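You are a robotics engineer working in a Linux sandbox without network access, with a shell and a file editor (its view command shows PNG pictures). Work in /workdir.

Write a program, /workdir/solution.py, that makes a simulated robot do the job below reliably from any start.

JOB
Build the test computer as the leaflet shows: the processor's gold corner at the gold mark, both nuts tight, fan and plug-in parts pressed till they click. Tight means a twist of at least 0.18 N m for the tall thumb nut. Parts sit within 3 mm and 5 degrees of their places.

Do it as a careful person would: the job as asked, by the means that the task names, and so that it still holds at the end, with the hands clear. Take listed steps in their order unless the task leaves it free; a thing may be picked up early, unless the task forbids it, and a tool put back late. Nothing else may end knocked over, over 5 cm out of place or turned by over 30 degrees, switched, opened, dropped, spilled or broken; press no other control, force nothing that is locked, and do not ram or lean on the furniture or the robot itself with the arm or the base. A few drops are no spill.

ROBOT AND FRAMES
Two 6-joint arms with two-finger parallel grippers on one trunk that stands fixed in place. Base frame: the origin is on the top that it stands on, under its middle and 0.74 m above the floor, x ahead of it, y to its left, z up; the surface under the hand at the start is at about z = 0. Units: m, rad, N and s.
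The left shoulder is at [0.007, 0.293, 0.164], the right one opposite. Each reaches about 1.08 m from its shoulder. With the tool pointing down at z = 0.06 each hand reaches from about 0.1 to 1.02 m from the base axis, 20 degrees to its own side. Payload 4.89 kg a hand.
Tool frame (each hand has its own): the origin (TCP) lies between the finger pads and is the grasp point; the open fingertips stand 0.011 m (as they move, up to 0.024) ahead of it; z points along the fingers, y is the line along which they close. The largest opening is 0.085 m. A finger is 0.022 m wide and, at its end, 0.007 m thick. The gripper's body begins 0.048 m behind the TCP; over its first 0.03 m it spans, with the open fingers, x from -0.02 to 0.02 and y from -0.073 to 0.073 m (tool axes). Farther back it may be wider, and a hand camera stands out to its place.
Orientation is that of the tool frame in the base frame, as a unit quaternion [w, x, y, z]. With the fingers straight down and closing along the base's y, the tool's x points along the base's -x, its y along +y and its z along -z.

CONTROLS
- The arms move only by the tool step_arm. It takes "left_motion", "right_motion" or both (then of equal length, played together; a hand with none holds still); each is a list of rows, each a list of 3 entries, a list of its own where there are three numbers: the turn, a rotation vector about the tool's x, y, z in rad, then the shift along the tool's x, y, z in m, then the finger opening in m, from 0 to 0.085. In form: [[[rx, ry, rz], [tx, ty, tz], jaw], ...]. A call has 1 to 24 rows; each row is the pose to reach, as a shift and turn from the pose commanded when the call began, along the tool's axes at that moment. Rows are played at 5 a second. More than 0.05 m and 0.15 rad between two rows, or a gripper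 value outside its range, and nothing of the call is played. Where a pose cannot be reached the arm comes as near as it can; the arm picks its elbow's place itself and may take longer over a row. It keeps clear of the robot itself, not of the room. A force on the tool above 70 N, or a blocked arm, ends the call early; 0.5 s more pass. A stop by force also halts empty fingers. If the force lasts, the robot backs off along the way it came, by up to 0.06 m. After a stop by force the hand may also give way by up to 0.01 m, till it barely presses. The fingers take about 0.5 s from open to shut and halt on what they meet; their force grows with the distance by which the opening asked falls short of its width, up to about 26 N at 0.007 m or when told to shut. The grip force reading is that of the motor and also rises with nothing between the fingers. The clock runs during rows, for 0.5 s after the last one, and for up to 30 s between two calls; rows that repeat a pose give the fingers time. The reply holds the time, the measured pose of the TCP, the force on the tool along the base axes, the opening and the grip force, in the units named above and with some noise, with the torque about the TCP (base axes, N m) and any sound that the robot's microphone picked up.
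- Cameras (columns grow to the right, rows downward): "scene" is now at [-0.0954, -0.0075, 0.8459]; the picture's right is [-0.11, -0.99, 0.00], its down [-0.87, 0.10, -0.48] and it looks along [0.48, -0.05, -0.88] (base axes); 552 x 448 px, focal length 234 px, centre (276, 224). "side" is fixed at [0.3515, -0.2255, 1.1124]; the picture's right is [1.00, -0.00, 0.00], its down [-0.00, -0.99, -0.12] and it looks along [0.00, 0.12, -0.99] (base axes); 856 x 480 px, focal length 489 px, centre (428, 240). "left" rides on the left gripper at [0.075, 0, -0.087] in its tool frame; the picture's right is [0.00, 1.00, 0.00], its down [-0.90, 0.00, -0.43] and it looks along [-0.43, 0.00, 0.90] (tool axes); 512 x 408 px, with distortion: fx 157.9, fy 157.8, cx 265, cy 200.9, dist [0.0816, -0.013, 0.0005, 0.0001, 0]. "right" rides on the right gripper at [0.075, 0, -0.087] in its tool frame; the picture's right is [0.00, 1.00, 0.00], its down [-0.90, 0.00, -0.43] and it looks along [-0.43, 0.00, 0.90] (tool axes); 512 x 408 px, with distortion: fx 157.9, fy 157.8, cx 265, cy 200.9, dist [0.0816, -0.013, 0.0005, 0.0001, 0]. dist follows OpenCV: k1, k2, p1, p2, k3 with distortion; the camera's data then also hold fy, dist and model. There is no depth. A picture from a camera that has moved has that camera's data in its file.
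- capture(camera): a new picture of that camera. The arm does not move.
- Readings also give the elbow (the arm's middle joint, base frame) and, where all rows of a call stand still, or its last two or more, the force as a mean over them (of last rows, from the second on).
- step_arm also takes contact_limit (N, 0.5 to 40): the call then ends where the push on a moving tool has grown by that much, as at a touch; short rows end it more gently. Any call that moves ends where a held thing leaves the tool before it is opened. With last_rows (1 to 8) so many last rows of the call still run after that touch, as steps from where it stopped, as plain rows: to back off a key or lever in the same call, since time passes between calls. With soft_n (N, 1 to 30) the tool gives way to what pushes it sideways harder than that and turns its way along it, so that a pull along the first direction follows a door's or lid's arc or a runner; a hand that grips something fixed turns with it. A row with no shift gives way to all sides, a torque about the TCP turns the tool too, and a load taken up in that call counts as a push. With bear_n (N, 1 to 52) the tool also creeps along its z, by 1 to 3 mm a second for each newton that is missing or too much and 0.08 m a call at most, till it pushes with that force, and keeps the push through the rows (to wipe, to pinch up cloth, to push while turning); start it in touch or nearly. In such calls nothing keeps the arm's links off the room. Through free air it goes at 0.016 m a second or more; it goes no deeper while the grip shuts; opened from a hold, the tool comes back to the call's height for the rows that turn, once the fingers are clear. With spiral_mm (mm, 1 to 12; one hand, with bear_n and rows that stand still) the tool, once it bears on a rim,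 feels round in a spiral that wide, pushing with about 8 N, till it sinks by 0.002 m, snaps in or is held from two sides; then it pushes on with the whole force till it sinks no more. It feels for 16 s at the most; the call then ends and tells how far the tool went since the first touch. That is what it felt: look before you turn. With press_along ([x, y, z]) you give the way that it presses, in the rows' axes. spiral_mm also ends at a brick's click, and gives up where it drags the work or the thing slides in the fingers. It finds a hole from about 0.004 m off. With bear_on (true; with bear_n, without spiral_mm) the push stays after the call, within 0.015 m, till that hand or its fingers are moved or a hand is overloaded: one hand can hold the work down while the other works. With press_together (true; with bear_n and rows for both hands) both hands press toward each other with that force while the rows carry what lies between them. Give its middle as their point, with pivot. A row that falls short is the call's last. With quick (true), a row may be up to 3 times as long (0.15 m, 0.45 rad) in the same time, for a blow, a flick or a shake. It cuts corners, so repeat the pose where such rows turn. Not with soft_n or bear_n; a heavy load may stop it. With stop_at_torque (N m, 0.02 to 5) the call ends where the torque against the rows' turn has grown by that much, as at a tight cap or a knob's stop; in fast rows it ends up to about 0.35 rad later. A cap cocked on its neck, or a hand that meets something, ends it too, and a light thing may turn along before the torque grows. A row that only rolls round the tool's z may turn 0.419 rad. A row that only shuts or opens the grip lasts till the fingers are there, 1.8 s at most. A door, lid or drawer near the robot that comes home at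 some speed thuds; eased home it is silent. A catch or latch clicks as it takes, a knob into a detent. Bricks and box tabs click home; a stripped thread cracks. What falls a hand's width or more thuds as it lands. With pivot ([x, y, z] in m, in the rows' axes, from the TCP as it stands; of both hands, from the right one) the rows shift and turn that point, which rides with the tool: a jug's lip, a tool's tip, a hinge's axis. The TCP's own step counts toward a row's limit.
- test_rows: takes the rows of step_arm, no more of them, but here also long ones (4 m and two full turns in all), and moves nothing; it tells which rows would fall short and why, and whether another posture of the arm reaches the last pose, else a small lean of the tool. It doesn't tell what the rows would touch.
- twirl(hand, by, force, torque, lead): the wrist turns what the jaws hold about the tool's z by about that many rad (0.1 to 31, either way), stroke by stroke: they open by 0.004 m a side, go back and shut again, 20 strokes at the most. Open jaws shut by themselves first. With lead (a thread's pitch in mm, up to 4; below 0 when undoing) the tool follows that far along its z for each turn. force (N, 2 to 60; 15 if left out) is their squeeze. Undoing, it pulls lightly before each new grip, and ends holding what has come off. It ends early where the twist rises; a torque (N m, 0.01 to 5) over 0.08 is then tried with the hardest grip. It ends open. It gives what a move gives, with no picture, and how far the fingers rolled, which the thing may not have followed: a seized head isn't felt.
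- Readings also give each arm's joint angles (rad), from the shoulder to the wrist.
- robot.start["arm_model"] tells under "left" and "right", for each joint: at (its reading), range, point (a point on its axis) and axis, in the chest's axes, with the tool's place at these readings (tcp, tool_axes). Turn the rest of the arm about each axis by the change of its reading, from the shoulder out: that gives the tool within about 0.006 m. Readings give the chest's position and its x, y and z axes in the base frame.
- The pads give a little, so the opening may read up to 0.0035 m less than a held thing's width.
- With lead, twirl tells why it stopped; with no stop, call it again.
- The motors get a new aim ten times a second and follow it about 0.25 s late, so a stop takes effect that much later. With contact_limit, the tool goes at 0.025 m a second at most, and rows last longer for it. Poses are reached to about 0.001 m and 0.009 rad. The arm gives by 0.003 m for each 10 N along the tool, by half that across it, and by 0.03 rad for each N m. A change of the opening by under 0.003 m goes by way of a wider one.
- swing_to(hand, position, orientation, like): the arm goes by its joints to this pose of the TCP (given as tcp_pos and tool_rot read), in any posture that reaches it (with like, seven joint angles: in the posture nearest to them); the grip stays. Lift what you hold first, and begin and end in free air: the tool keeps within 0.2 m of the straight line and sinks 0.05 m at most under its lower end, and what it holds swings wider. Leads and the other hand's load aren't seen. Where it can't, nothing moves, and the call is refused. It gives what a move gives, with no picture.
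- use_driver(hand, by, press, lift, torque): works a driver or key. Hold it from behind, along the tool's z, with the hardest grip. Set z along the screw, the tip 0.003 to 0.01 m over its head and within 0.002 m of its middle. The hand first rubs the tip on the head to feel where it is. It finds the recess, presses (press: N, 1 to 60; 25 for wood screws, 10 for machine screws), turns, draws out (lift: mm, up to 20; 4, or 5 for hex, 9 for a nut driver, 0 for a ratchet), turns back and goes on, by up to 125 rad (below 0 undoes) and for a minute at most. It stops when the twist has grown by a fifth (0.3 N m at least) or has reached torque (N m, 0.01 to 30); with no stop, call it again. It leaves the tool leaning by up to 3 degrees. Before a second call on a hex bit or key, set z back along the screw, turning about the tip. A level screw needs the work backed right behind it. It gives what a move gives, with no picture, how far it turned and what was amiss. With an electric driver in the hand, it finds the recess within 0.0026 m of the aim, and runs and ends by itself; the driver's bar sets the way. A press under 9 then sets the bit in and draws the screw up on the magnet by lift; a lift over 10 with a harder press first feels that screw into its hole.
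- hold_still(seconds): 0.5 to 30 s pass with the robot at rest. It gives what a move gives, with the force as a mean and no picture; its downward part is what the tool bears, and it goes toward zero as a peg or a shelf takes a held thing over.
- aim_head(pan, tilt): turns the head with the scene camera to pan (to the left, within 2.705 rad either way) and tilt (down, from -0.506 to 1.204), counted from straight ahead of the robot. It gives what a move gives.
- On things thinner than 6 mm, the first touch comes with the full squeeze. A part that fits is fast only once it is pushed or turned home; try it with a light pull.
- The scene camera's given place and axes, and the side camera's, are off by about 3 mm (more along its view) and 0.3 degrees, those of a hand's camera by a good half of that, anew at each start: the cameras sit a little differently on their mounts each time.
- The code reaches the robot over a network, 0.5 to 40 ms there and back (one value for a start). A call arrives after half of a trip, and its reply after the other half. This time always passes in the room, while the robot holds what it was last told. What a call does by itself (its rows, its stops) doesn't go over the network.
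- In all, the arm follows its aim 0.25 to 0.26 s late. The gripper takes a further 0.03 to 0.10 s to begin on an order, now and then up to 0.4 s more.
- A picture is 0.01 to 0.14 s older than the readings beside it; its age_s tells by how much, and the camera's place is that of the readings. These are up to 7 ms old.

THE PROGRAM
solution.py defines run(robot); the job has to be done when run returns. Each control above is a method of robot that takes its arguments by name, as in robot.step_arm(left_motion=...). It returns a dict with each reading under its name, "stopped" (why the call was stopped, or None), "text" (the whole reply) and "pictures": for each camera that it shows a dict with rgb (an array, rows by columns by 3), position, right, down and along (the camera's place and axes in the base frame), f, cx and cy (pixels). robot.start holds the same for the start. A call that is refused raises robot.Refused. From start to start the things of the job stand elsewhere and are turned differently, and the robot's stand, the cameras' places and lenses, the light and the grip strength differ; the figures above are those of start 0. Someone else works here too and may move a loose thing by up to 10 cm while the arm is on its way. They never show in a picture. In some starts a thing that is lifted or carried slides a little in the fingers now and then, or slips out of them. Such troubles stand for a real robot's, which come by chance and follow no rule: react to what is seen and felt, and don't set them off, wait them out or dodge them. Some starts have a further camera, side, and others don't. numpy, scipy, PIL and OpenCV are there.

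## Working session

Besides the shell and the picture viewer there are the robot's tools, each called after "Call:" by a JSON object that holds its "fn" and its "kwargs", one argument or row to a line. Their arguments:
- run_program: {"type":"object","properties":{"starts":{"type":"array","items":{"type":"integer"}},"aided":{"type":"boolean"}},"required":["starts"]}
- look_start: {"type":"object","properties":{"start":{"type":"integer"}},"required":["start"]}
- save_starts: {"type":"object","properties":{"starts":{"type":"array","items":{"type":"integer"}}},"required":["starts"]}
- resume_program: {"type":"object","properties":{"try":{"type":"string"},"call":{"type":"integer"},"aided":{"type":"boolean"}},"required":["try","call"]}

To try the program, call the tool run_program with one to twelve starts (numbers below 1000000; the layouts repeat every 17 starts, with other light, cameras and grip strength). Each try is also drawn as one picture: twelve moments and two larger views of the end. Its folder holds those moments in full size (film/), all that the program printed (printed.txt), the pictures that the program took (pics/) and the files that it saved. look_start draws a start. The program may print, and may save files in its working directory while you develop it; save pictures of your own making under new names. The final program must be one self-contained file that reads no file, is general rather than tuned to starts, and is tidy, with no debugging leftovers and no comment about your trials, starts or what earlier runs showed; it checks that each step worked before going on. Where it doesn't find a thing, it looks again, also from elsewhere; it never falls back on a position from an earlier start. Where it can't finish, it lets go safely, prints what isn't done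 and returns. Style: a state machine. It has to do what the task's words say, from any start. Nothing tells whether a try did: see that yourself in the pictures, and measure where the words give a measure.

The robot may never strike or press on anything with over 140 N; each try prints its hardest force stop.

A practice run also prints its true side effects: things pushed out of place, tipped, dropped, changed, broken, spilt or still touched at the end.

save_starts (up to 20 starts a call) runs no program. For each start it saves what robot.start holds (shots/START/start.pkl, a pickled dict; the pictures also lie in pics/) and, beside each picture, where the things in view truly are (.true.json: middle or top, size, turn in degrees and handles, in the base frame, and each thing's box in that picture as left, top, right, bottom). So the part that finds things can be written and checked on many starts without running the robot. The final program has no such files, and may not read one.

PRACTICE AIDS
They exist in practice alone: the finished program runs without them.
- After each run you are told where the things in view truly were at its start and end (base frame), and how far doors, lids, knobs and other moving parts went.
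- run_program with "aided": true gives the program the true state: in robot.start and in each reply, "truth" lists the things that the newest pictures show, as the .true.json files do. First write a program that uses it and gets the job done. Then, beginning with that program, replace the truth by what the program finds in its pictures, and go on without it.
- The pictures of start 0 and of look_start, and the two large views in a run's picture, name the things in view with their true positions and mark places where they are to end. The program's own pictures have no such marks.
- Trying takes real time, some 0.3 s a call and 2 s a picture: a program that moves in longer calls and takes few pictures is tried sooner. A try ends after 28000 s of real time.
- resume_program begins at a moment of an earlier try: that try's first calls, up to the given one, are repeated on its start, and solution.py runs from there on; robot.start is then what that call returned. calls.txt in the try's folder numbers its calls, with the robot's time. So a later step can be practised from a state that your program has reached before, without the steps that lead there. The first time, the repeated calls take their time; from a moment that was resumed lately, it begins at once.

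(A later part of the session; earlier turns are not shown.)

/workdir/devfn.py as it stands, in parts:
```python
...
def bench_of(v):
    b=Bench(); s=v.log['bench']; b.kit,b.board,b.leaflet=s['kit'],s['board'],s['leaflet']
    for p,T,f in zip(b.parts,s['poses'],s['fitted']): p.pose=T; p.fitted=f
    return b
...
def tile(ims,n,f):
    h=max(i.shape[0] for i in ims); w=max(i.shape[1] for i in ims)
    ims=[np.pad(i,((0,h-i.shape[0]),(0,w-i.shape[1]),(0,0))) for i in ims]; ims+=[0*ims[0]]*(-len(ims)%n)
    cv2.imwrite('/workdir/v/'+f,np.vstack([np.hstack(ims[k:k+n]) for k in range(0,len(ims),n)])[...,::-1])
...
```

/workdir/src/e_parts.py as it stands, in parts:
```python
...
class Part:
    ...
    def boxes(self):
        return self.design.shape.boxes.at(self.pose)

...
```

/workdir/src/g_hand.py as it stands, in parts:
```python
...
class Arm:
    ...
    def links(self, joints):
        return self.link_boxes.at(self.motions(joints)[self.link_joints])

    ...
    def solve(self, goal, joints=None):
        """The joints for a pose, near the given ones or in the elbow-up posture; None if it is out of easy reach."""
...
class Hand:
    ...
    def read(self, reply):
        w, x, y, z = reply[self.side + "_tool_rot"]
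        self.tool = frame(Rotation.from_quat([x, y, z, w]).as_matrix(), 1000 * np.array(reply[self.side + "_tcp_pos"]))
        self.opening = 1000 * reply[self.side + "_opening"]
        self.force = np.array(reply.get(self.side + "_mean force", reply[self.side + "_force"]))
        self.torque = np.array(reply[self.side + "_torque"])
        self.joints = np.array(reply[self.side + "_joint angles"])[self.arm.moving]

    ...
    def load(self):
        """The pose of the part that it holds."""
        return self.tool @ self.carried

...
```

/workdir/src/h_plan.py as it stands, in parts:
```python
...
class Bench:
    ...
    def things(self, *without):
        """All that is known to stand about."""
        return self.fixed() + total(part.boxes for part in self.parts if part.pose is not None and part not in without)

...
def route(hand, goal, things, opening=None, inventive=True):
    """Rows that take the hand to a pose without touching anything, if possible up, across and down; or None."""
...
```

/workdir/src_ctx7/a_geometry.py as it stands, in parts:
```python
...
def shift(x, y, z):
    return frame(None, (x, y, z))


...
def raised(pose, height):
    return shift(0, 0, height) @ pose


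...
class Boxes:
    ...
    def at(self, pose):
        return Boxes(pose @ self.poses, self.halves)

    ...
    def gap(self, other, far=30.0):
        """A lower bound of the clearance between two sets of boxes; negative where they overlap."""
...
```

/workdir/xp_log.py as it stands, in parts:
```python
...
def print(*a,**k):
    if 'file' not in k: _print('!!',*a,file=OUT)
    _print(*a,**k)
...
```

Call:
{"fn": "run_program", "kwargs": {
  "starts": [2,6,10,13],
  "aided": true
}}

```text
start 2: the program ran to its end; ended at 312 s after 179 calls; force stops 0; side effects: none; picture: runs/017_start2/film.png
truly, at the start (base frame, m): salvaged processor middle [0.165, 0.105, 0.02], turned -90.0 degrees; copper block middle [0.165, 0.175, 0.022], turned -90.0 degrees; finned cooler middle [0.24, 0.14, 0.037], turned -90.0 degrees; backup battery middle [0.369, -0.217, 0.019], turned 96.0 degrees; tall thumb nut middle [0.343, 0.115, 0.027], turned 103.0 degrees; tall thumb nut middle [0.315, 0.165, 0.027], turned 90.0 degrees; cooling fan middle [0.189, 0.269, 0.022], turned 55.0 degrees; memory module middle [0.215, -0.314, 0.025], turned -90.0 degrees; memory module middle [0.215, -0.274, 0.025], turned -90.0 degrees; memory module middle [0.215, -0.354, 0.025], turned -90.0 degrees; memory module middle [0.215, -0.394, 0.025], turned -90.0 degrees; network card middle [0.387, -0.394, 0.014], turned 95.0 degrees; buzzer middle [0.086, -0.033, 0.009], turned 40.0 degrees; disk drive middle [0.35, 0.24, 0.058], turned -90.0 degrees; leaflet middle [0.577, -0.083, 0.133], turned -90.0 degrees; computer kitting board middle [0.275, -0.085, 0.016], turned -90.0 degrees
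truly, at the end (base frame, m): salvaged processor middle [0.165, 0.105, 0.02], turned -90.0 degrees; copper block middle [0.165, 0.175, 0.022], turned -90.0 degrees; finned cooler middle [0.24, 0.14, 0.037], turned -90.0 degrees; backup battery middle [0.369, -0.217, 0.019], turned 96.0 degrees; tall thumb nut middle [0.343, 0.115, 0.027], turned 103.0 degrees; tall thumb nut middle [0.315, 0.165, 0.027], turned 90.0 degrees; cooling fan middle [0.189, 0.27, 0.022], turned 54.0 degrees; memory module middle [0.231, -0.143, 0.039], turned -90.0 degrees; memory module middle [0.231, -0.163, 0.039], turned -90.0 degrees; memory module middle [0.231, -0.183, 0.039], turned -90.0 degrees; memory module middle [0.287, -0.233, 0.018], turned 95.0 degrees; network card middle [0.386, -0.394, 0.014], turned 95.0 degrees; buzzer middle [0.086, -0.033, 0.009], turned 40.0 degrees; disk drive middle [0.35, 0.24, 0.058], turned -90.0 degrees; red thumb nut middle [0.275, 0.672, 0.083], turned -90.0 degrees; computer kitting board middle [0.275, -0.085, 0.016], turned -90.0 degrees
memory module 4: there is no clear spot for it
memory module 4: there is no clear spot for it
memory module 4: there is no clear spot for it
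memory module 4: there is no clear spot for it
memory module 4: there is no clear spot for it
memory module 4: there is no clear spot for it
memory module 4: there is no clear spot for it
memory module 4: there is no clear spot for it
memory module 4: there is no clear spot for it
memory module 4: there is no clear spot for it
memory module 4: there is no clear spot for it
memory module 4: there is no clear spot for it
memory module 4: there is no clear spot for it
Not done: memory module 4, network card, buzzer, battery, disk drive

start 6: the program ran to its end; ended at 787 s after 510 calls; force stops 0; side effects: none; picture: runs/017_start6/film.png
truly, at the start (base frame, m): salvaged processor middle [0.265, 0.105, 0.02], turned -90.0 degrees; copper block middle [0.265, 0.175, 0.022], turned -90.0 degrees; finned cooler middle [0.209, 0.267, 0.029], turned 159.0 degrees; backup battery middle [0.191, -0.292, 0.009], turned -75.0 degrees; tall thumb nut middle [0.449, 0.037, 0.027], turned -82.0 degrees; tall thumb nut middle [0.4, 0.184, 0.027], turned -180.0 degrees; cooling fan middle [0.336, 0.287, 0.019], turned -170.0 degrees; memory module middle [0.315, -0.314, 0.025], turned -90.0 degrees; memory module middle [0.315, -0.274, 0.025], turned -90.0 degrees; memory module middle [0.315, -0.354, 0.025], turned -90.0 degrees; memory module middle [0.315, -0.394, 0.025], turned -90.0 degrees; network card middle [0.495, -0.083, 0.014], turned 167.0 degrees; buzzer middle [0.543, 0.33, 0.012], turned -96.0 degrees; disk drive middle [0.45, 0.24, 0.058], turned -90.0 degrees; leaflet middle [0.669, -0.105, 0.133], turned -92.0 degrees; computer kitting board middle [0.375, -0.085, 0.016], turned -90.0 degrees
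truly, at the end (base frame, m): salvaged processor middle [0.265, 0.105, 0.02], turned -90.0 degrees; copper block middle [0.265, 0.175, 0.022], turned -90.0 degrees; finned cooler middle [0.209, 0.267, 0.029], turned 159.0 degrees; backup battery middle [0.191, -0.292, 0.009], turned -75.0 degrees; tall thumb nut middle [0.449, 0.037, 0.027], turned -82.0 degrees; tall thumb nut middle [0.4, 0.184, 0.027], turned -180.0 degrees; cooling fan middle [0.336, 0.288, 0.019], turned -170.0 degrees; memory module middle [0.331, -0.143, 0.039], turned -90.0 degrees; memory module middle [0.331, -0.163, 0.04], turned -90.0 degrees; memory module middle [0.331, -0.183, 0.039], turned -90.0 degrees; memory module middle [0.331, -0.203, 0.039], turned -90.0 degrees; network card middle [0.295, -0.04, 0.048], turned -90.0 degrees; buzzer middle [0.543, 0.33, 0.012], turned -96.0 degrees; disk drive middle [0.45, 0.24, 0.058], turned -90.0 degrees; scrap tray middle [0.245, 0.595, 0.013], turned -92.0 degrees; red thumb nut middle [0.375, 0.672, 0.083], turned -90.0 degrees
network card: it is not where it seemed to be
network card: it is not where it seemed to be
network card: it is not where it seemed to be
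network card: it is not to be seen
network card: it is not to be seen
network card: it is not to be seen
network card: it is not to be seen
network card: it is not to be seen
network card: it is not to be seen
network card: it is not to be seen
network card: it is not where it seemed to be
network card: it is not to be seen
network card: it is not to be seen
Not done: network card, buzzer, battery, disk drive

start 10: the program crashed; ended at 420 s after 266 calls; force stops 0; side effects: pc buzzer is still touched; picture: runs/017_start10/film.png
truly, at the start (base frame, m): salvaged processor middle [0.165, 0.205, 0.02], turned -90.0 degrees; copper block middle [0.165, 0.275, 0.022], turned -90.0 degrees; finned cooler middle [0.093, -0.002, 0.019], turned -88.0 degrees; backup battery middle [0.29, -0.397, 0.011], turned -145.0 degrees; tall thumb nut middle [0.356, 0.199, 0.027], turned -37.0 degrees; tall thumb nut middle [0.383, 0.254, 0.027], turned -140.0 degrees; cooling fan middle [0.275, 0.406, 0.014], turned 144.0 degrees; memory module middle [0.215, -0.214, 0.025], turned -90.0 degrees; memory module middle [0.215, -0.174, 0.025], turned -90.0 degrees; memory module middle [0.215, -0.254, 0.025], turned -90.0 degrees; memory module middle [0.215, -0.294, 0.025], turned -90.0 degrees; network card middle [0.355, -0.221, 0.028], turned -80.0 degrees; buzzer middle [0.398, 0.152, 0.017], turned -36.0 degrees; disk drive middle [0.35, 0.34, 0.058], turned -90.0 degrees; leaflet middle [0.575, -0.051, 0.133], turned -88.0 degrees; computer kitting board middle [0.275, 0.015, 0.016], turned -90.0 degrees
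truly, at the end (base frame, m): salvaged processor middle [0.165, 0.205, 0.02], turned -90.0 degrees; copper block middle [0.165, 0.275, 0.022], turned -90.0 degrees; finned cooler middle [0.093, -0.002, 0.019], turned -88.0 degrees; backup battery middle [0.29, -0.397, 0.011], turned -145.0 degrees; tall thumb nut middle [0.356, 0.199, 0.027], turned -37.0 degrees; tall thumb nut middle [0.383, 0.254, 0.027], turned -140.0 degrees; cooling fan middle [0.275, 0.407, 0.014], turned 144.0 degrees; memory module middle [0.232, -0.042, 0.039], turned -90.0 degrees; memory module middle [0.232, -0.063, 0.039], turned -90.0 degrees; memory module middle [0.232, -0.08, 0.039], turned -90.0 degrees; memory module middle [0.232, -0.102, 0.039], turned -90.0 degrees; network card middle [0.195, 0.061, 0.05], turned -90.0 degrees; buzzer middle [0.38, -0.03, 0.191], turned -117.0 degrees; disk drive middle [0.35, 0.34, 0.058], turned -90.0 degrees; leaflet middle [0.575, -0.051, 0.133], turned -88.0 degrees; computer kitting board middle [0.275, 0.015, 0.016], turned -90.0 degrees
Traceback (most recent call last):
  File "solution.py", line 2439, in run
    try: job.run()
         ~~~~~~~^^
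  File "solution.py", line 1933, in run
    state = state()
  File "solution.py", line 2410, in g
    s=before and before(self,*a,**k); r=f(self,*a,**k)
                                        ~^^^^^^^^^^^^^
  File "solution.py", line 2115, in show
    if not (cell.measure_load(hand, [hand.look()]) and cell.measure_pins(hand)):
                                                       ~~~~~~~~~~~~~~~~~^^^^^^
  File "solution.py", line 2410, in g
    s=before and before(self,*a,**k); r=f(self,*a,**k)
                                        ~^^^^^^^^^^^^^
  File "solution.py", line 1876, in measure_pins
    scores += likeness(PINS, seen @ spins, [view])
              ~~~~~~~~^^^^^^^^^^^^^^^^^^^^^^^^^^^^
  File "solution.py", line 870, in likeness
    _, _, usual_length, usual_area = shape.sketch(np.argmax(abs(DIRECTIONS) @ (1 / shape.size)), count)
                                     ~~~~~~~~~~~~^^^^^^^^^^^^^^^^^^^^^^^^^^^^^^^^^^^^^^^^^^^^^^^^^^^^^^
  File "solution.py", line 321, in sketch
    edges, faces, outside = (points[np.searchsorted(upto, spread(0, 1, 1 / count) * upto[-1])]
    ^^^^^^^^^^^^^^^^^^^^^
  File "solution.py", line 321, in <genexpr>
    edges, faces, outside = (points[np.searchsorted(upto, spread(0, 1, 1 / count) * upto[-1])]
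                                                                                    ~~~~^^^^
IndexError: index -1 is out of bounds for axis 0 with size 0

start 13: the program ran to its end; ended at 875 s after 509 calls; force stops 0; side effects: none; picture: runs/017_start13/film.png
truly, at the start (base frame, m): salvaged processor middle [0.265, 0.105, 0.02], turned -90.0 degrees; copper block middle [0.265, 0.175, 0.022], turned -90.0 degrees; finned cooler middle [0.208, 0.306, 0.024], turned -9.0 degrees; backup battery middle [0.498, -0.174, 0.019], turned 96.0 degrees; tall thumb nut middle [0.367, 0.129, 0.027], turned -157.0 degrees; tall thumb nut middle [0.374, 0.19, 0.027], turned -55.0 degrees; cooling fan middle [0.345, 0.341, 0.008], turned 8.0 degrees; memory module middle [0.315, -0.314, 0.025], turned -90.0 degrees; memory module middle [0.315, -0.274, 0.025], turned -90.0 degrees; memory module middle [0.315, -0.354, 0.025], turned -90.0 degrees; memory module middle [0.315, -0.394, 0.025], turned -90.0 degrees; network card middle [0.529, -0.076, 0.007], turned 78.0 degrees; buzzer middle [0.552, 0.153, 0.009], turned 146.0 degrees; disk drive middle [0.45, 0.24, 0.058], turned -90.0 degrees; leaflet middle [0.676, -0.106, 0.133], turned -89.0 degrees; computer kitting board middle [0.375, -0.085, 0.016], turned -90.0 degrees
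truly, at the end (base frame, m): salvaged processor middle [0.265, 0.105, 0.02], turned -90.0 degrees; copper block middle [0.265, 0.175, 0.022], turned -90.0 degrees; finned cooler middle [0.209, 0.307, 0.024], turned -8.0 degrees; backup battery middle [0.498, -0.174, 0.019], turned 96.0 degrees; tall thumb nut middle [0.368, 0.129, 0.027], turned -157.0 degrees; tall thumb nut middle [0.374, 0.19, 0.027], turned -55.0 degrees; cooling fan middle [0.345, 0.341, 0.008], turned 8.0 degrees; memory module middle [0.332, -0.142, 0.039], turned -90.0 degrees; memory module middle [0.332, -0.161, 0.039], turned -90.0 degrees; memory module middle [0.332, -0.183, 0.039], turned -90.0 degrees; memory module middle [0.332, -0.203, 0.039], turned -90.0 degrees; network card middle [0.296, -0.04, 0.049], turned -90.0 degrees; buzzer middle [0.552, 0.153, 0.009], turned 146.0 degrees; disk drive middle [0.45, 0.24, 0.058], turned -90.0 degrees; scrap tray middle [0.245, 0.595, 0.013], turned -92.0 degrees; red thumb nut middle [0.375, 0.672, 0.083], turned -90.0 degrees
network card: it is not where it seemed to be
network card: it is not to be seen
network card: it is not where it seemed to be
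network card: it is not to be seen
network card: it is not to be seen
network card: it is not to be seen
network card: it is not to be seen
network card: it is not to be seen
network card: it is not to be seen
network card: it is not to be seen
network card: it is not to be seen
network card: it is not to be seen
network card: it is not to be seen
Not done: network card, buzzer, battery, disk drive
```

```bash
cd /workdir; W=170 sh lg.sh 017_start2 'memory module 1' | head -n 110
```

```text
inspect memory module 1 #41 t46
judge memory module 1 #46 t80
 r w6 o22 c4.7+2.8 tip[0 0 21] z[-0.3 0 -0.9] y[0 1 0] -> r w6 o22 c4.7+2.9 tip[0 0 21] z[-0.3 0 -0.9] y[0 1 0]
show memory module 1 #59 t99
 load True [-2.8 -0.5 5.7 1 -1.4 0.4] [1.17, 1.26] e-t[0.7 0.4 -0.6] y-90 t2
insert memory module 1 #64 t112
 #65 r [0.3 -0.8 11.5 -0.4 -0.4 0] e-t[0.3 -0.5 -0] y-90 t1 F [-0.4 0.3 -0.6] o5.9
 #66 r [0 0 11.4 -0.3 0 -0] e-t[0.1 0.2 -0.1] y-90 t1 F [-0.2 -0.1 -0.1] o5.9
 #67 r [0.5 -1.1 7 -0.3 0 -0] e-t[0.6 -0.9 -0.5] y-90 t1 F [0.1 0.4 -3.1] o5.9 ["TOUCH
 #68 r [0.8 0.3 11.1 -0.3 0 -0] e-t[0.9 -0.5 -0.4] y-90 t1 F [-0.4 -0.3 -0.1] o5.9
 #69 r [-0.3 0.4 10.7 -0.3 0 -0] e-t[0.8 -0.4 -0.8] y-90 t1 F [-0.3 -0.9 -1.1] o5.9
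 #70 r [0.4 -0.6 6.7 -0.3 0 -0] e-t[0.5 -0.4 -0.8] y-90 t1 F [0.5 0.5 -4.6] o5.9 ["TOUCH
 #71 r [0.6 -0.5 6.4 -0.3 0.1 -0] e-t[0.8 -0.3 -0.1] y-90 t1 F [-0.1 -0.4 2.9] {b5} o5.9
 #72 r [0.7 -0.4 4.6 -0.1 0.2 0.1] e-t[0.9 -0.2 -0.9] y-90 t1 F [0.7 0.9 8.7] {b10} o5.9
 #73 r [0.4 -0.5 -0.1 -0.2 0 -0] e-t[0.5 -0.3 -0.6] y-90 t1 F [-0.7 0.2 15.7] {b16} o5.9 [heard: snap]
check memory module 1 #76 t130
 measure memory module 1 1.05 [0.1 0 -0.1 0 0 -0.1] [1.05, 0.78] tilt 0 e-t[0.1 0 -0.6] y-90 t0
 measure memory module 1 1.05 [0.5 -1.3 0.7 -2.9 1 0] [1.05, 0.78] tilt 0 e-t[0.1 0 -0.6] y-90 t0
inspect memory module 2 #78 t130
judge memory module 2 #83 t138
 r w6 o22 c8.3+2.6 tip[4 0 31] z[-0.3 0 -0.9] y[0 1 0] -> r w6 o9 c8.3+7.4 tip[4 0 31] z[-0.3 0 -0.9] y[0 1 0]
show memory module 2 #89 t153
 load True [-1 -0.7 1.2 0.9 -0.1 0.3] [0.90, 0.65] e-t[0.2 0.7 -0.5] y-90 t2
insert memory module 2 #94 t162
 #95 r [0.8 0.2 11.6 -0.4 -0.3 0.3] e-t[0.8 -0.2 -0.9] y-90 t1 F [-0.1 0.2 -0.7] o6.1
 #96 r [0.2 -0.5 11.9 0 -0.2 0.3] e-t[0.2 -0.1 -0.6] y-90 t1 F [0.7 0 -1.3] o6.1
 #97 r [0.2 -0.3 12.5 0 -0.3 -0] e-t[0.2 0.2 -1] y-90 t1 F [0.1 0.5 -0.4] o6.1
 #98 r [0.4 -0.4 9.7 0 -0.3 -0] e-t[0.4 0.1 -0.8] y-90 t1 F [0.6 -0.3 -0.2] o6.1 ["TOUCH
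 #99 r [0.1 -0.1 8.2 -0.1 -0.3 0] e-t[0.1 0.4 -0.3] y-90 t1 F [1.8 -0.2 1.9] {b5} o6.1
 #100 r [0.5 0.6 4.4 0.1 -0.3 -0] e-t[0.5 0 -1.1] y-90 t1 F [1.3 -0.6 8.5] {b10} o6.1
 #101 r [0.4 0.6 -0.4 0.1 -0.3 -0] e-t[0.4 0 -0.9] y-90 t1 F [-1.8 -0.2 13.6] {b16} o6.1 [heard: snap]
check memory module 2 #106 t179
 measure memory module 2 0.86 [-0.4 -0.6 -0.1 0 0 0.1] [0.90, 0.11] tilt 0 e-t[-0.4 -0.2 -0.6] y-90 t0
 measure memory module 2 0.85 [-0.3 0.6 0.1 1.2 0 0.2] [0.90, 0.08] tilt 0 e-t[-2.2 -0.2 -0.6] y-90 t0
inspect memory module 3 #108 t179
judge memory module 3 #114 t190
 r w6 o22 c8.3+2.9 tip[4 0 31] z[-0.3 0 -0.9] y[0 1 0] -> r w6 o9 c8.3+7.3 tip[4 0 31] z[-0.3 0 -0.9] y[0 1 0]
show memory module 3 #121 t204
 load True [-1.1 -0.9 1.3 1.1 0.3 0.2] [1.06, 0.56] e-t[0.6 0.3 -0.6] y-90 t3
insert memory module 3 #126 t216
 #127 r [0.4 1 14.9 -0.1 0 -0.2] e-t[0.8 0.2 -0.6] y-90 t2 F [-0.4 -0.1 -0.7] o5.8
 #128 r [-0.4 -0.7 12 0.1 0.3 0.2] e-t[0.2 0.4 -0.4] y-90 t2 F [0.4 -0.1 1.1] o5.8
 #129 r [-0.8 -0.2 11.6 0.1 0.3 0.2] e-t[0.8 -0.1 -0.8] y-90 t2 F [0 0.8 -1.2] o5.8
 #130 r [-0.5 0.4 12 0 -0.1 0] e-t[-0.1 0.5 -0.5] y-90 t2 F [0.6 0.2 -0.8] o5.8
 #131 r [-0.3 0.5 7.7 0 -0.1 0] e-t[0.1 0.6 0.2] y-90 t2 F [0.5 0.8 -2.3] o5.8 ["TOUCH
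 #132 r [0 0.2 6.8 0 -0.1 0] e-t[0.4 0.3 -0.7] y-90 t1 F [-0.3 0.6 2.5] {b5} o5.8
 #133 r [0.3 -0.1 4.6 -0.2 -0.1 -0.1] e-t[0.7 0.1 -0.9] y-90 t1 F [0.3 -0.1 9.7] {b10} o5.8
 #134 r [0.3 -0.1 -0.2 0.1 -0.4 -0] e-t[0.6 0 -0.7] y-90 t1 F [-2.4 0.3 13.7] {b16} o5.8 [heard: snap]
check memory module 3 #137 t233
 measure memory module 3 0.81 [0.1 0.1 0.6 0 0 0.4] [0.88, 0.21] tilt 0 e-t[0.4 0.4 0.2] y-90 t1
 measure memory module 3 0.75 [2 0.5 2 0.3 -0.3 0.3] [0.84, -0.00] tilt 5 e-t[0.3 0.3 5.3] y-90 t1
inspect memory module 4 #139 t233
judge memory module 4 #146 t242
 r w6 o22 c8.3+3.3 tip[4 0 31] z[-0.3 0 -0.9] y[0 -1 -0] -> r w6 o9 c8.3+7.5 tip[4 0 31] z[-0.3 0 -0.9] y[0 -1 -0]
show memory module 4 #155 t265
 #158 r [249.3 -201.5 108.4] F [10.5 -1.5 25.1] o5.9
 load True [31.5 0.3 -24 -1.2 46.2 -0.7] [0.18, 0.44] e-t[-1.5 -0.5 -2.2] y-90 t46
regrip memory module 4 #162 t283
set_down memory module 4 #162 t283
!! memory module 4: there is no clear spot for it
recover memory module 4 #163 t288
 #164 r [248.8 -201.5 108.1] F [9 -0.6 24.2] o5.9
regrip memory module 4 #164 t289
set_down memory module 4 #164 t289
!! memory module 4: there is no clear spot for it
recover memory module 4 #164 t289
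 #165 r [248.8 -201.5 108] F [9.1 -0.9 24.6] o5.9
regrip memory module 4 #165 t290
set_down memory module 4 #165 t290
!! memory module 4: there is no clear spot for it
recover memory module 4 #165 t290
 #166 r [248.8 -201.5 108] F [9.2 -0.7 24.3] o5.9
regrip memory module 4 #166 t291
set_down memory module 4 #166 t291
!! memory module 4: there is no clear spot for it
recover memory module 4 #166 t291
 #167 r [248.5 -201.5 107.8] F [9.1 -0.9 24.4] o5.9
regrip memory module 4 #167 t293
set_down memory module 4 #167 t293
!! memory module 4: there is no clear spot for it
recover memory module 4 #167 t293
 #168 r [248.5 -201.5 107.8] F [9 -1 24.1] o5.9
regrip memory module 4 #168 t294
set_down memory module 4 #168 t294
!! memory module 4: there is no clear spot for it
recover memory module 4 #168 t294
 #169 r [248.5 -201.5 107.8] F [9.2 -1.1 24] o5.9
regrip memory module 4 #169 t295
set_down memory module 4 #169 t295
!! memory module 4: there is no clear spot for it
recover memory module 4 #169 t295
 #170 r [248.5 -201.5 107.8] F [8.8 -0.6 24.2] o5.9
regrip memory module 4 #170 t297
set_down memory module 4 #170 t297
!! memory module 4: there is no clear spot for it
recover memory module 4 #170 t297
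 #171 r [248.2 -201.6 107.9] F [9 -0.8 22.6] o5.9
regrip memory module 4 #171 t298
set_down memory module 4 #171 t298
!! memory module 4: there is no clear spot for it
recover memory module 4 #171 t298
 #172 r [248.2 -201.6 107.9] F [9.4 -0.7 22.4] o5.9
regrip memory module 4 #172 t299
set_down memory module 4 #172 t299
!! memory module 4: there is no clear spot for it
recover memory module 4 #172 t299
 #173 r [248.2 -201.6 107.9] F [9.3 -0.9 22.2] o5.9
regrip memory module 4 #173 t300
set_down memory module 4 #173 t300
!! memory module 4: there is no clear spot for it
```

```bash
cd /workdir; grep -n -A24 '^judge memory module 4' runs/017_start2/detail.txt | cut -c1-260 | head -n 40; sed -n '146,162p' runs/017_start2/calls.txt | cut -c1-200; ls runs/017_start2/pics | tail -n 8; cat dev.py; cat devfn.py
```

```text
115:judge memory module 4 #146 t242 real329
116-plan memory module 4 #146 t242 real329
117-    r w6 o22 c8.3+3.3 tip[ 4.  0. 31.] z[-0.3  0.  -0.9] y[ 0. -1. -0.] -> r w6 o9 c8.3+7.5 tip[ 4.  0. 31.] z[-0.3  0.  -0.9] y[ 0. -1. -0.] 
118-approach memory module 4 #146 t242 real335
119-    measure memory module 4 0.88 [ 0.2  0.   0.1 -0.  -0.   0. ] ['0.55', '0.66', '0.64'] tilt 0  e-t[0.2 0.  0.8] y-90 t2
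120-grasp memory module 4 #148 t254 real341
121-show memory module 4 #155 t265 real348
122-carry_over memory module 4 #155 t265 real348
123-     #158 r t277 [ 249.3 -201.5  108.4] F [10.5 -1.5 25.1]  o5.9 
124-aim memory module 4 #160 t283 real365
125-    load True [ 31.5   0.3 -24.   -1.2  46.2  -0.7] ['0.18', '0.44']  e-t[-1.5 -0.5 -2.2] y-90 t46
126-    board [-0.5, 0.31, -0.17] [-0.41, 0.61, -0.11]
127-regrip memory module 4 #162 t283 real368
128-set_down memory module 4 #162 t283 real368
129-!! memory module 4: there is no clear spot for it
130-recover memory module 4 #163 t288 real374
131-     #164 r t289 [ 248.8 -201.5  108.1] F [ 9.  -0.6 24.2]  o5.9 
132-regrip memory module 4 #164 t289 real375
133-set_down memory module 4 #164 t289 real376
134-!! memory module 4: there is no clear spot for it
135-recover memory module 4 #164 t289 real376
136-     #165 r t290 [ 248.8 -201.5  108. ] F [ 9.1 -0.9 24.6]  o5.9 
137-regrip memory module 4 #165 t290 real377
138-set_down memory module 4 #165 t290 real377
139-!! memory module 4: there is no clear spot for it
146 242.1 s capture
147 254.1 s step_arm
148 254.2 s capture
149 255.8 s step_arm
150 257.2 s step_arm
151 258.5 s step_arm
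152 259.9 s step_arm
153 261.7 s step_arm
154 262.8 s step_arm
155 264.6 s step_arm
156 270.5 s step_arm
157 275.8 s step_arm
158 277.4 s step_arm
159 281.9 s step_arm
160 282.6 s step_arm
161 282.7 s capture
162 282.7 s capture
171_right.json
171_right.png
174_right.json
174_right.png
188_right.json
188_right.png
189_left.json
189_left.png
import glob,pickle,json,time,sys
exec(''.join(open(f).read() for f in sorted(glob.glob('/workdir/src/[a-z]_*.py'))))
from tools import grid,gam,save,truth
np.set_printoptions(precision=2,suppress=True,linewidth=170)
class Fake: pass
def rig_of(s):
    r=Fake(); r.start=pickle.load(open(f'/workdir/shots/{s%17}/start.pkl','rb')); return Rig(r)
exec(open('/workdir/devfn.py').read())
exec(open('/workdir/xp_truth.py').read())

def zoom(v,P,half,size,things=(),g=.7,screens=None,boxes=None):
    P=np.array(P,float); d=unit(P-v.eye); dist=norm(P-v.eye); up=v.pose[:3,1]
    r=unit(np.cross(up,d)); dn=np.cross(d,r)
    t=(np.arange(size)+.5)/size*2*half-half; U,V=np.meshgrid(t,t)
    im=gam(np.clip(v.sample(v.rgb,v.project(P+U[...,None]*r+V[...,None]*dn),cv2.INTER_CUBIC),0,255),g).copy()
    def put(Q,col):
        Q=Q-v.eye; s=dist/np.maximum(Q@d,1e-3)
        for a,b in zip((Q@r*s+half)/(2*half)*size,(Q@dn*s+half)/(2*half)*size):
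            if 0<=a<size and 0<=b<size: im[int(b),int(a)]=col
    for sh,T in things:
        e=sh.edges_from(carry(inverse(T),v.eye)); e=e[v.sees(carry(T,e[:,:3]),screens)]
        for k in (-.3,-.15,0,.15,.3): put(carry(T,e[:,:3]+k*e[:,3:6]),(255,0,255))
    if boxes is not None: put(wire(boxes),(255,255,0))
    return im
def label(im,t):
    cv2.putText(im,t,(3,14),0,.45,(0,0,0),3); cv2.putText(im,t,(3,14),0,.45,(255,255,0),1); return im
def wire(B,n=40):
    out=[]
    for T,h in zip(B.poses,B.halves):
        for k in range(3):
            for a,b in itertools.product((-1,1),repeat=2):
                p=np.zeros((n,3)); p[:,k]=np.linspace(-1,1,n); p[:,k-1]=a; p[:,k-2]=b; out.append(carry(T,p*h))
    return np.vstack(out)
def fitdims(views,make,x0,T,slack=2.,reaches=(2,1.5,1.2,1.2),screens=None):
    x=np.array(x0,float); slack=np.broadcast_to(slack,x.shape)
    for reach in reaches:
        sh=make(*x); D=[]
        for k in range(len(x)):
            for h in (1e-3,-1e-3):
                s2=make(*(x+h*np.eye(len(x))[k]))
                if s2.edges.shape==sh.edges.shape: break
            D.append((s2.edges[:,:3]-sh.edges[:,:3])/h)
        D=np.array(D); idx={tuple(p):i for i,p in enumerate(sh.edges[:,:3])}
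        J=[];E=[];W=[]
        for n_,v in enumerate(views):
            Tv=T[n_] if isinstance(T,list) else T
            pts,found,nrm,ln,cl,off=match_edges(v,sh,Tv,reach,screens)
            if not len(pts): continue
            ii=[idx[tuple(p)] for p in pts]; p0=v.project(carry(Tv,pts))
            J.append(np.array([((v.project(carry(Tv,pts+.01*d[ii]))-p0)*nrm).sum(1)/.01 for d in D]).T); E.append(-off); W.append(ln*cl)
        J,E,W=np.vstack(J),np.concatenate(E),np.concatenate(W); dx=0*x
        for wd in (reach,.5*reach,.35*reach,.3*reach):
            w=W/(1+((E+J@dx)/wd)**2)**2; N=J.T@(J*w[:,None])+np.diag(1/slack**2); dx=-np.linalg.solve(N,J.T@(E*w)+(x-x0)/slack**2)
        x=x+dx
    return x,float(np.round(np.median(abs(E+J@dx)),2))
def posed(sh,T):
    s=Shape(); s.boxes=sh.boxes.at(T); e=sh.edges.copy(); e[:,:3]=carry(T,e[:,:3])
    for k in (3,6,9): e[:,k:k+3]=e[:,k:k+3]@T[:3,:3].T
    s.edges=e; return s
def fitboth(views,make,x0,T0,slack=1.5,reaches=(3,2.5,2,1.5,1.2,1.2),ps=(3,3,3,5,5,5),screens=None):
    n=len(x0); x,e=fitdims(views,lambda *x: posed(make(*x[:n]),nudged(T0,x[n:])),list(x0)+[0]*6,SAME,np.r_[np.broadcast_to(slack,n),ps],reaches,screens)
    return x[:n],nudged(T0,x[n:]),e
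def load(run):
    """views of a logged run, with the final calibration"""
    d=pickle.load(open(glob.glob(f'/workdir/runs/{run}/log.pkl')[0],'rb')); r=Fake(); r.start=d['start']; rig=Rig(r); V=[]
    for l in d['log']:
        for h in rig.hands:
            s=l['hands'][h.side]; h.tool=h.aim=s['tool']; h.opening=s['opening']; h.joints=s['joints']; h.mount=d['mounts'][h.side]
        h=getattr(rig,l['side']); v=View(l['picture'],h,l['tool'],h.other.arm.links(h.other.joints)+h.arm.links(h.joints)[:4]); v.tag=l['tag']; v.log=l; V.append(v)
    for v in V[1::-1]: v.hand.white=v.grey()
    return V,rig,d
def bench_of(v):
    b=Bench(); s=v.log['bench']; b.kit,b.board,b.leaflet=s['kit'],s['board'],s['leaflet']
    for p,T,f in zip(b.parts,s['poses'],s['fitted']): p.pose=T; p.fitted=f
    return b
PAL=np.array([(0,200,0),(255,0,0),(0,0,255),(0,255,255),(255,128,0),(255,255,0),(255,150,200),(90,110,160),(200,200,200),(0,0,0)],np.float32)
def feat(v,blur=.9):
    g=v.grain(blur); hsv=np.dstack([(np.angle(g)%(2*np.pi))/2/np.pi*180,np.full(g.shape,255),abs(g)*255]).astype(np.uint8)
    return np.hstack([v.rgb.astype(np.uint8),(v.colours.astype(np.float32)@PAL).astype(np.uint8),cv2.cvtColor(hsv,cv2.COLOR_HSV2RGB)])
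def bestview(W,P,k=0): return sorted([v for v in W if v.sees(np.array([P]))[0]] or W,key=lambda v:norm(v.eye-P))[k]
def rect(v,T,o,u,w,us,ws,s=5,step=10):
    U,W=np.meshgrid(np.arange(us[0],us[1],1/s),np.arange(ws[1],ws[0],-1/s))
    P=np.array(o,float)+U[...,None]*np.array(u)+W[...,None]*np.array(w)
    im=gam(np.clip(v.sample(v.rgb,v.project(carry(T,P)),cv2.INTER_CUBIC),0,255),.7).copy()
    for a in range(int(np.ceil(us[0]/step))*step,int(us[1]),step):
        for b in range(int(np.ceil(ws[0]/step))*step,int(ws[1]),step):
            cv2.circle(im,(int((a-us[0])*s),int((ws[1]-b)*s)),2 if a==0 or b==0 else 1,(255,255,0),-1)
    return im
def pose_in(v,name):
    b=bench_of(v); p=next(p for p in b.parts if p.name==name)
    h=[s for s in v.log['hands'].values() if s['part']==name]
    return p,(h[0]['tool']@h[0]['carried'] if h else p.pose)
def tile(ims,n,f):
    h=max(i.shape[0] for i in ims); w=max(i.shape[1] for i in ims)
    ims=[np.pad(i,((0,h-i.shape[0]),(0,w-i.shape[1]),(0,0))) for i in ims]; ims+=[0*ims[0]]*(-len(ims)%n)
    cv2.imwrite('/workdir/v/'+f,np.vstack([np.hstack(ims[k:k+n]) for k in range(0,len(ims),n)])[...,::-1])
def dimfit(groups,make,x0,slack=1.5,reaches=(3,2,1.5,1.2,1.2)):
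    """groups: (views,pose,pose slack,screens). Joint fit of the dimensions and each group's pose."""
    x=np.array(x0,float); n=len(x); T=[g[1] for g in groups]
    for reach in reaches:
        sh=make(*x); D=[]
        for k in range(n):
            for h in (1e-3,-1e-3):
                s2=make(*(x+h*np.eye(n)[k]))
                if s2.edges.shape==sh.edges.shape: break
            D.append((s2.edges[:,:3]-sh.edges[:,:3])/h)
        D=np.array(D); idx={tuple(p):i for i,p in enumerate(sh.edges[:,:3])}; J=[];C=[];P=[];Ln=[]; m=n+6*len(groups)
        for gi,(views,_,ps,scr) in enumerate(groups):
            for v in views:
                pts,pix,nrm,ln,cl,pl=trace(v,sh,T[gi],reach,scr)
                if not len(pts): continue
                ii=[idx[tuple(p)] for p in pts]; j=np.zeros((len(pts),m))
                for k in range(n): j[:,k]=((v.project(carry(T[gi],pts+.01*D[k][ii]))-pix)*nrm).sum(1)/.01
                for k in range(6): j[:,n+6*gi+k]=((v.project(carry(T[gi]@twist(.01*np.eye(6)[k]),pts))-pix)*nrm).sum(1)/.01
                J.append(j);C.append(cl);P.append(pl);Ln.append(ln)
        J,C,P,Ln=map(np.concatenate,(J,C,P,Ln)); S=np.r_[np.broadcast_to(slack,n),np.concatenate([g[2] for g in groups])]; d=np.zeros(m)
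        for w in (1.5,1.,.7,.5):
            e=P-(J@d)[:,None]; ne=np.arange(len(P)),np.argmax(C*np.exp(-.5*(e/max(1.2,reach/2))**2),1); W=Ln*C[ne]/(1+(e[ne]/w)**2)**2
            d=np.linalg.solve(J.T@(J*W[:,None])+np.diag(1/S**2),J.T@(P[ne]*W))
        x+=d[:n]; T=[t@twist(d[n+6*g:n+6*g+6]) for g,t in enumerate(T)]
    return x,T,np.average(C[ne]*np.exp(-.5*(e[ne]/.7)**2),weights=Ln)
```

View /workdir/runs/017_start2/film.png

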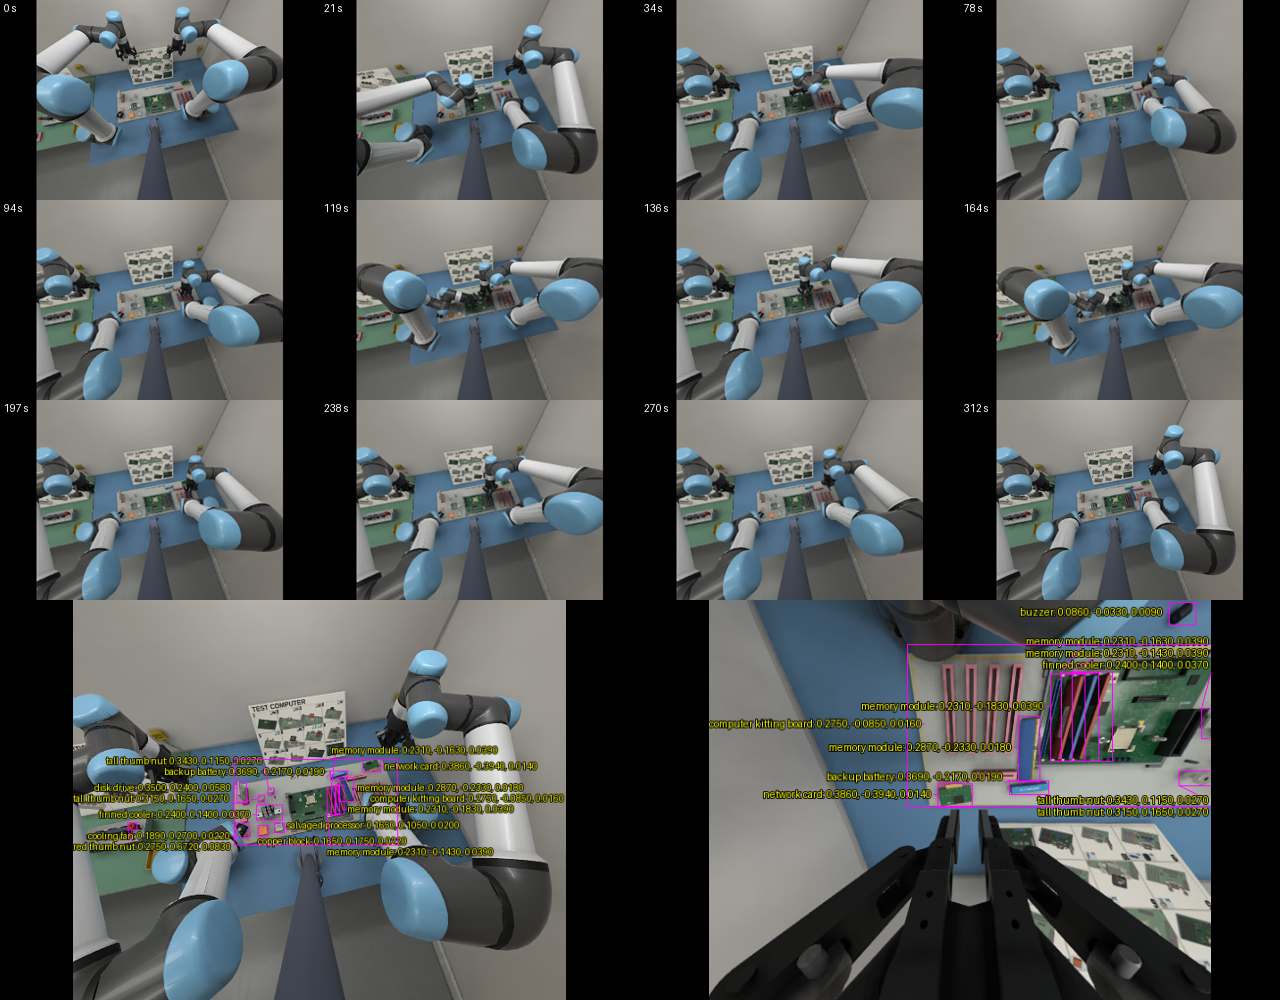

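```bash
cd /workdir; ls runs/017_start2/film; ls runs/017_start2; cat xp7.py | head -n 40; python3 - <<'E'
exec(open('/workdir/dev.py').read())
V,rig,d=load('017_start2')
W=[v for v in V if 'memory module 4' in v.tag]
for v in W: print(v.tag,v.log['n'],v.hand.side,v.log['hands']['right']['joints'],v.log['hands']['right']['tool'][:3,3])
tile([v.rgb.astype(np.uint8) for v in W[2:5]],3,'a.png')
E
```

```text
00_0s.png
01_21s.png
02_34s.png
03_78s.png
04_94s.png
05_119s.png
06_136s.png
07_164s.png
08_197s.png
09_238s.png
10_270s.png
11_312s.png
calls.txt
detail.txt
film
film.png
log.pkl
pics
printed.txt
solution.py

def run(robot):
    rig=Rig(robot)
    for h in rig.hands: print(h.side,h.joints.round(3).tolist(),h.tool[:3,3],robot.start[h.side+'_elbow'])
    robot.aim_head(pan=0.5,tilt=1.0); robot.capture(camera='scene'); robot.capture(camera='right')
inspect memory module 4 144 right [-0.2  -0.53  2.64  2.12  1.57 -0.21] [ 306.  -334.6   88. ]
inspect memory module 4 146 right [-0.71 -0.59  2.66  2.07  1.57 -0.71] [ 306.  -453.    88.3]
approach memory module 4 148 right [-0.42 -0.56  2.54  1.68  1.71  2.74] [ 242.1 -392.2  107.5]
aim memory module 4 161 right [ 0.29 -0.26  2.38  1.8   1.48 -2.88] [ 249.  -201.5  108.3]
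aim memory module 4 162 left [ 0.29 -0.26  2.38  1.8   1.48 -2.88] [ 249.  -201.5  108.3]
```

View /workdir/v/a.png

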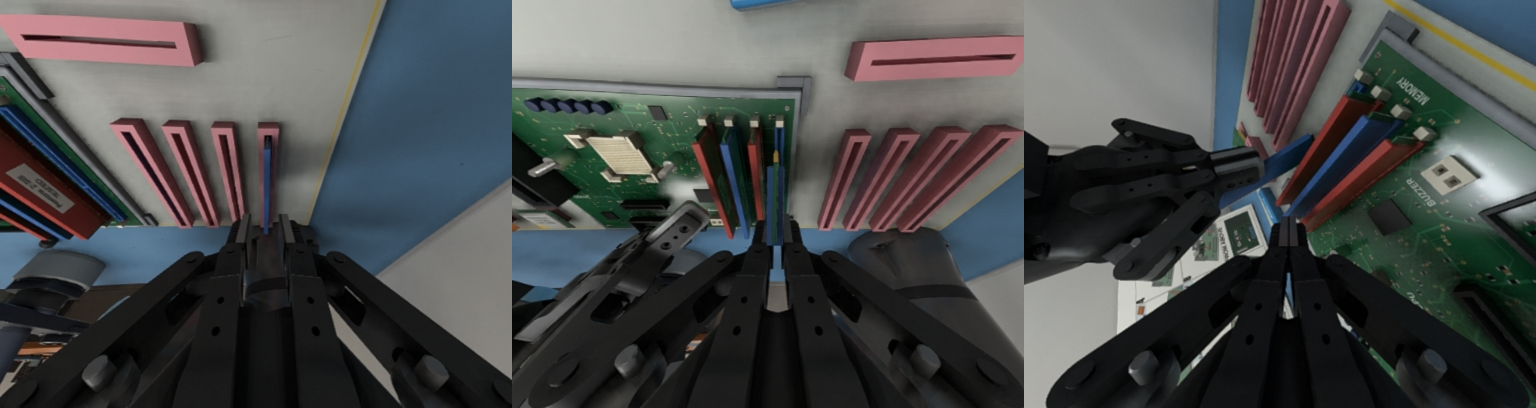

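View /workdir/runs/017_start2/film/10_270s.png

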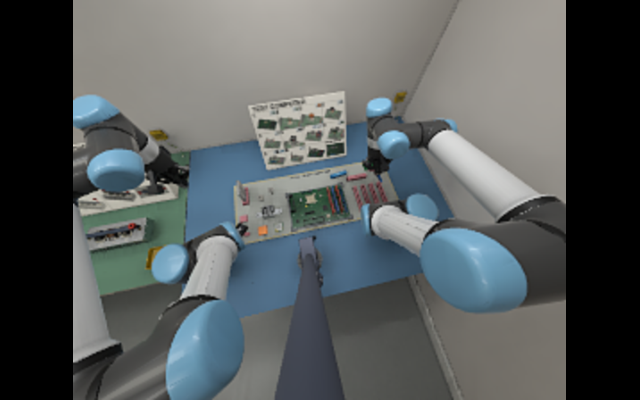

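```bash
cd /workdir; cat > z1.py <<'E'
exec(open('/workdir/dev.py').read())
V,rig,d=load('017_start2')
W=[v for v in V if 'memory module 4' in v.tag]
a,b=W[2],W[3]; h=rig.right; B=bench_of(a); p=B.parts[9]
for s in rig.hands: s.joints=s.home_joints; s.tool=s.aim=s.home; s.opening=0
pick=a.log['hands']['right']['tool']@shift(0,0,45); h.aim=h.tool=raised(pick,30); h.joints=h.arm.solve(h.aim,a.log['hands']['right']['joints']); h.opening=6
h.part=p; h.carried=b.log['hands']['right']['carried']; p.pose=None
rows=route(h,b.log['hands']['right']['tool'],B.things())
q=h.joints
for r in rows:
    q=h.arm.solve(r,q); L=h.arm.links(q); M=p.design.shape.boxes.at(r@h.carried)
    print(r[:3,3].round(0),q[5].round(2),[round(M.gap(L[k:k+1],far=200.)) for k in range(4)],round(M.gap(B.things(),far=200.)))
E
python3 z1.py
```

```text
[ 231. -404.  118.] 2.72 [14, 18, 99, 200] 42
[ 233. -415.  141.] 2.73 [20, 24, 84, 200] 65
[ 234. -425.  166.] 2.73 [25, 29, 79, 200] 89
[ 233. -435.  191.] 2.74 [29, 33, 76, 200] 111
[ 231. -443.  216.] 2.74 [31, 35, 84, 200] 133
[ 228. -451.  242.] 2.75 [31, 35, 96, 200] 155
[ 223. -458.  268.] 2.75 [31, 35, 110, 200] 181
[ 216. -465.  294.] 2.76 [29, 35, 126, 200] 200
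[ 216. -465.  294.] 2.76 [29, 35, 126, 200] 200
[ 221. -461.  289.] 2.63 [35, 39, 130, 200] 200
[ 226. -457.  285.] 2.51 [42, 47, 131, 200] 200
[ 230. -453.  281.] 2.38 [50, 56, 131, 200] 197
[ 234. -449.  276.] 2.26 [58, 62, 129, 200] 188
[ 238. -445.  272.] 2.13 [66, 70, 129, 200] 189
[ 242. -441.  268.] 2.01 [75, 79, 127, 200] 188
[ 246. -436.  263.] 1.88 [83, 88, 124, 200] 183
[ 250. -431.  259.] 1.76 [92, 97, 122, 200] 176
[ 253. -427.  255.] 1.63 [101, 106, 119, 200] 178
[ 257. -422.  250.] 1.51 [107, 109, 117, 200] 177
[ 260. -416.  246.] 1.38 [107, 104, 109, 200] 173
[ 263. -411.  242.] 1.26 [106, 99, 105, 200] 167
[ 266. -406.  237.] 1.13 [105, 95, 102, 200] 161
[ 269. -400.  233.] 1.01 [103, 91, 98, 200] 153
[ 271. -394.  229.] 0.88 [99, 87, 95, 200] 143
[ 273. -389.  224.] 0.76 [95, 84, 93, 200] 132
[ 275. -383.  220.] 0.63 [89, 82, 91, 200] 121
[ 277. -377.  216.] 0.51 [84, 80, 89, 200] 114
[ 279. -371.  212.] 0.38 [82, 80, 88, 200] 107
[ 281. -365.  207.] 0.25 [81, 80, 88, 200] 93
[ 282. -358.  203.] 0.13 [81, 81, 93, 200] 87
[ 283. -352.  199.] 0.0 [82, 83, 92, 200] 81
[ 284. -346.  195.] -0.12 [84, 85, 90, 200] 76
[ 285. -339.  191.] -0.25 [87, 89, 94, 200] 74
[ 285. -333.  186.] -0.37 [90, 93, 100, 200] 67
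[ 285. -326.  182.] -0.5 [95, 98, 107, 200] 63
[ 285. -319.  178.] -0.62 [100, 104, 114, 200] 60
[ 285. -313.  174.] -0.75 [107, 111, 123, 200] 57
[ 285. -306.  170.] -0.87 [114, 118, 132, 200] 56
[ 284. -299.  166.] -1.0 [122, 126, 140, 200] 59
[ 284. -293.  162.] -1.12 [130, 134, 149, 200] 57
[ 282. -286.  158.] -1.25 [138, 142, 162, 200] 55
[ 281. -279.  154.] -1.37 [147, 151, 173, 200] 47
[ 280. -273.  150.] -1.5 [155, 155, 182, 200] 41
[ 278. -266.  146.] -1.62 [162, 149, 184, 200] 34
[ 276. -259.  142.] -1.75 [167, 145, 176, 200] 29
[ 274. -253.  138.] -1.87 [171, 141, 168, 200] 24
[ 272. -246.  134.] -2.0 [173, 136, 161, 200] 20
[ 269. -240.  130.] -2.13 [174, 132, 153, 200] 17
[ 266. -233.  127.] -2.25 [173, 127, 146, 200] 15
[ 263. -227.  123.] -2.38 [170, 122, 139, 200] 14
[ 260. -220.  119.] -2.5 [165, 118, 133, 200] 13
[ 257. -214.  116.] -2.63 [158, 114, 127, 200] 12
[ 253. -208.  112.] -2.75 [149, 111, 123, 200] 12
[ 249. -201.  108.] -2.88 [138, 110, 119, 200] 13
[ 249. -202.  108.] -2.88 [138, 110, 119, 200] 13
```

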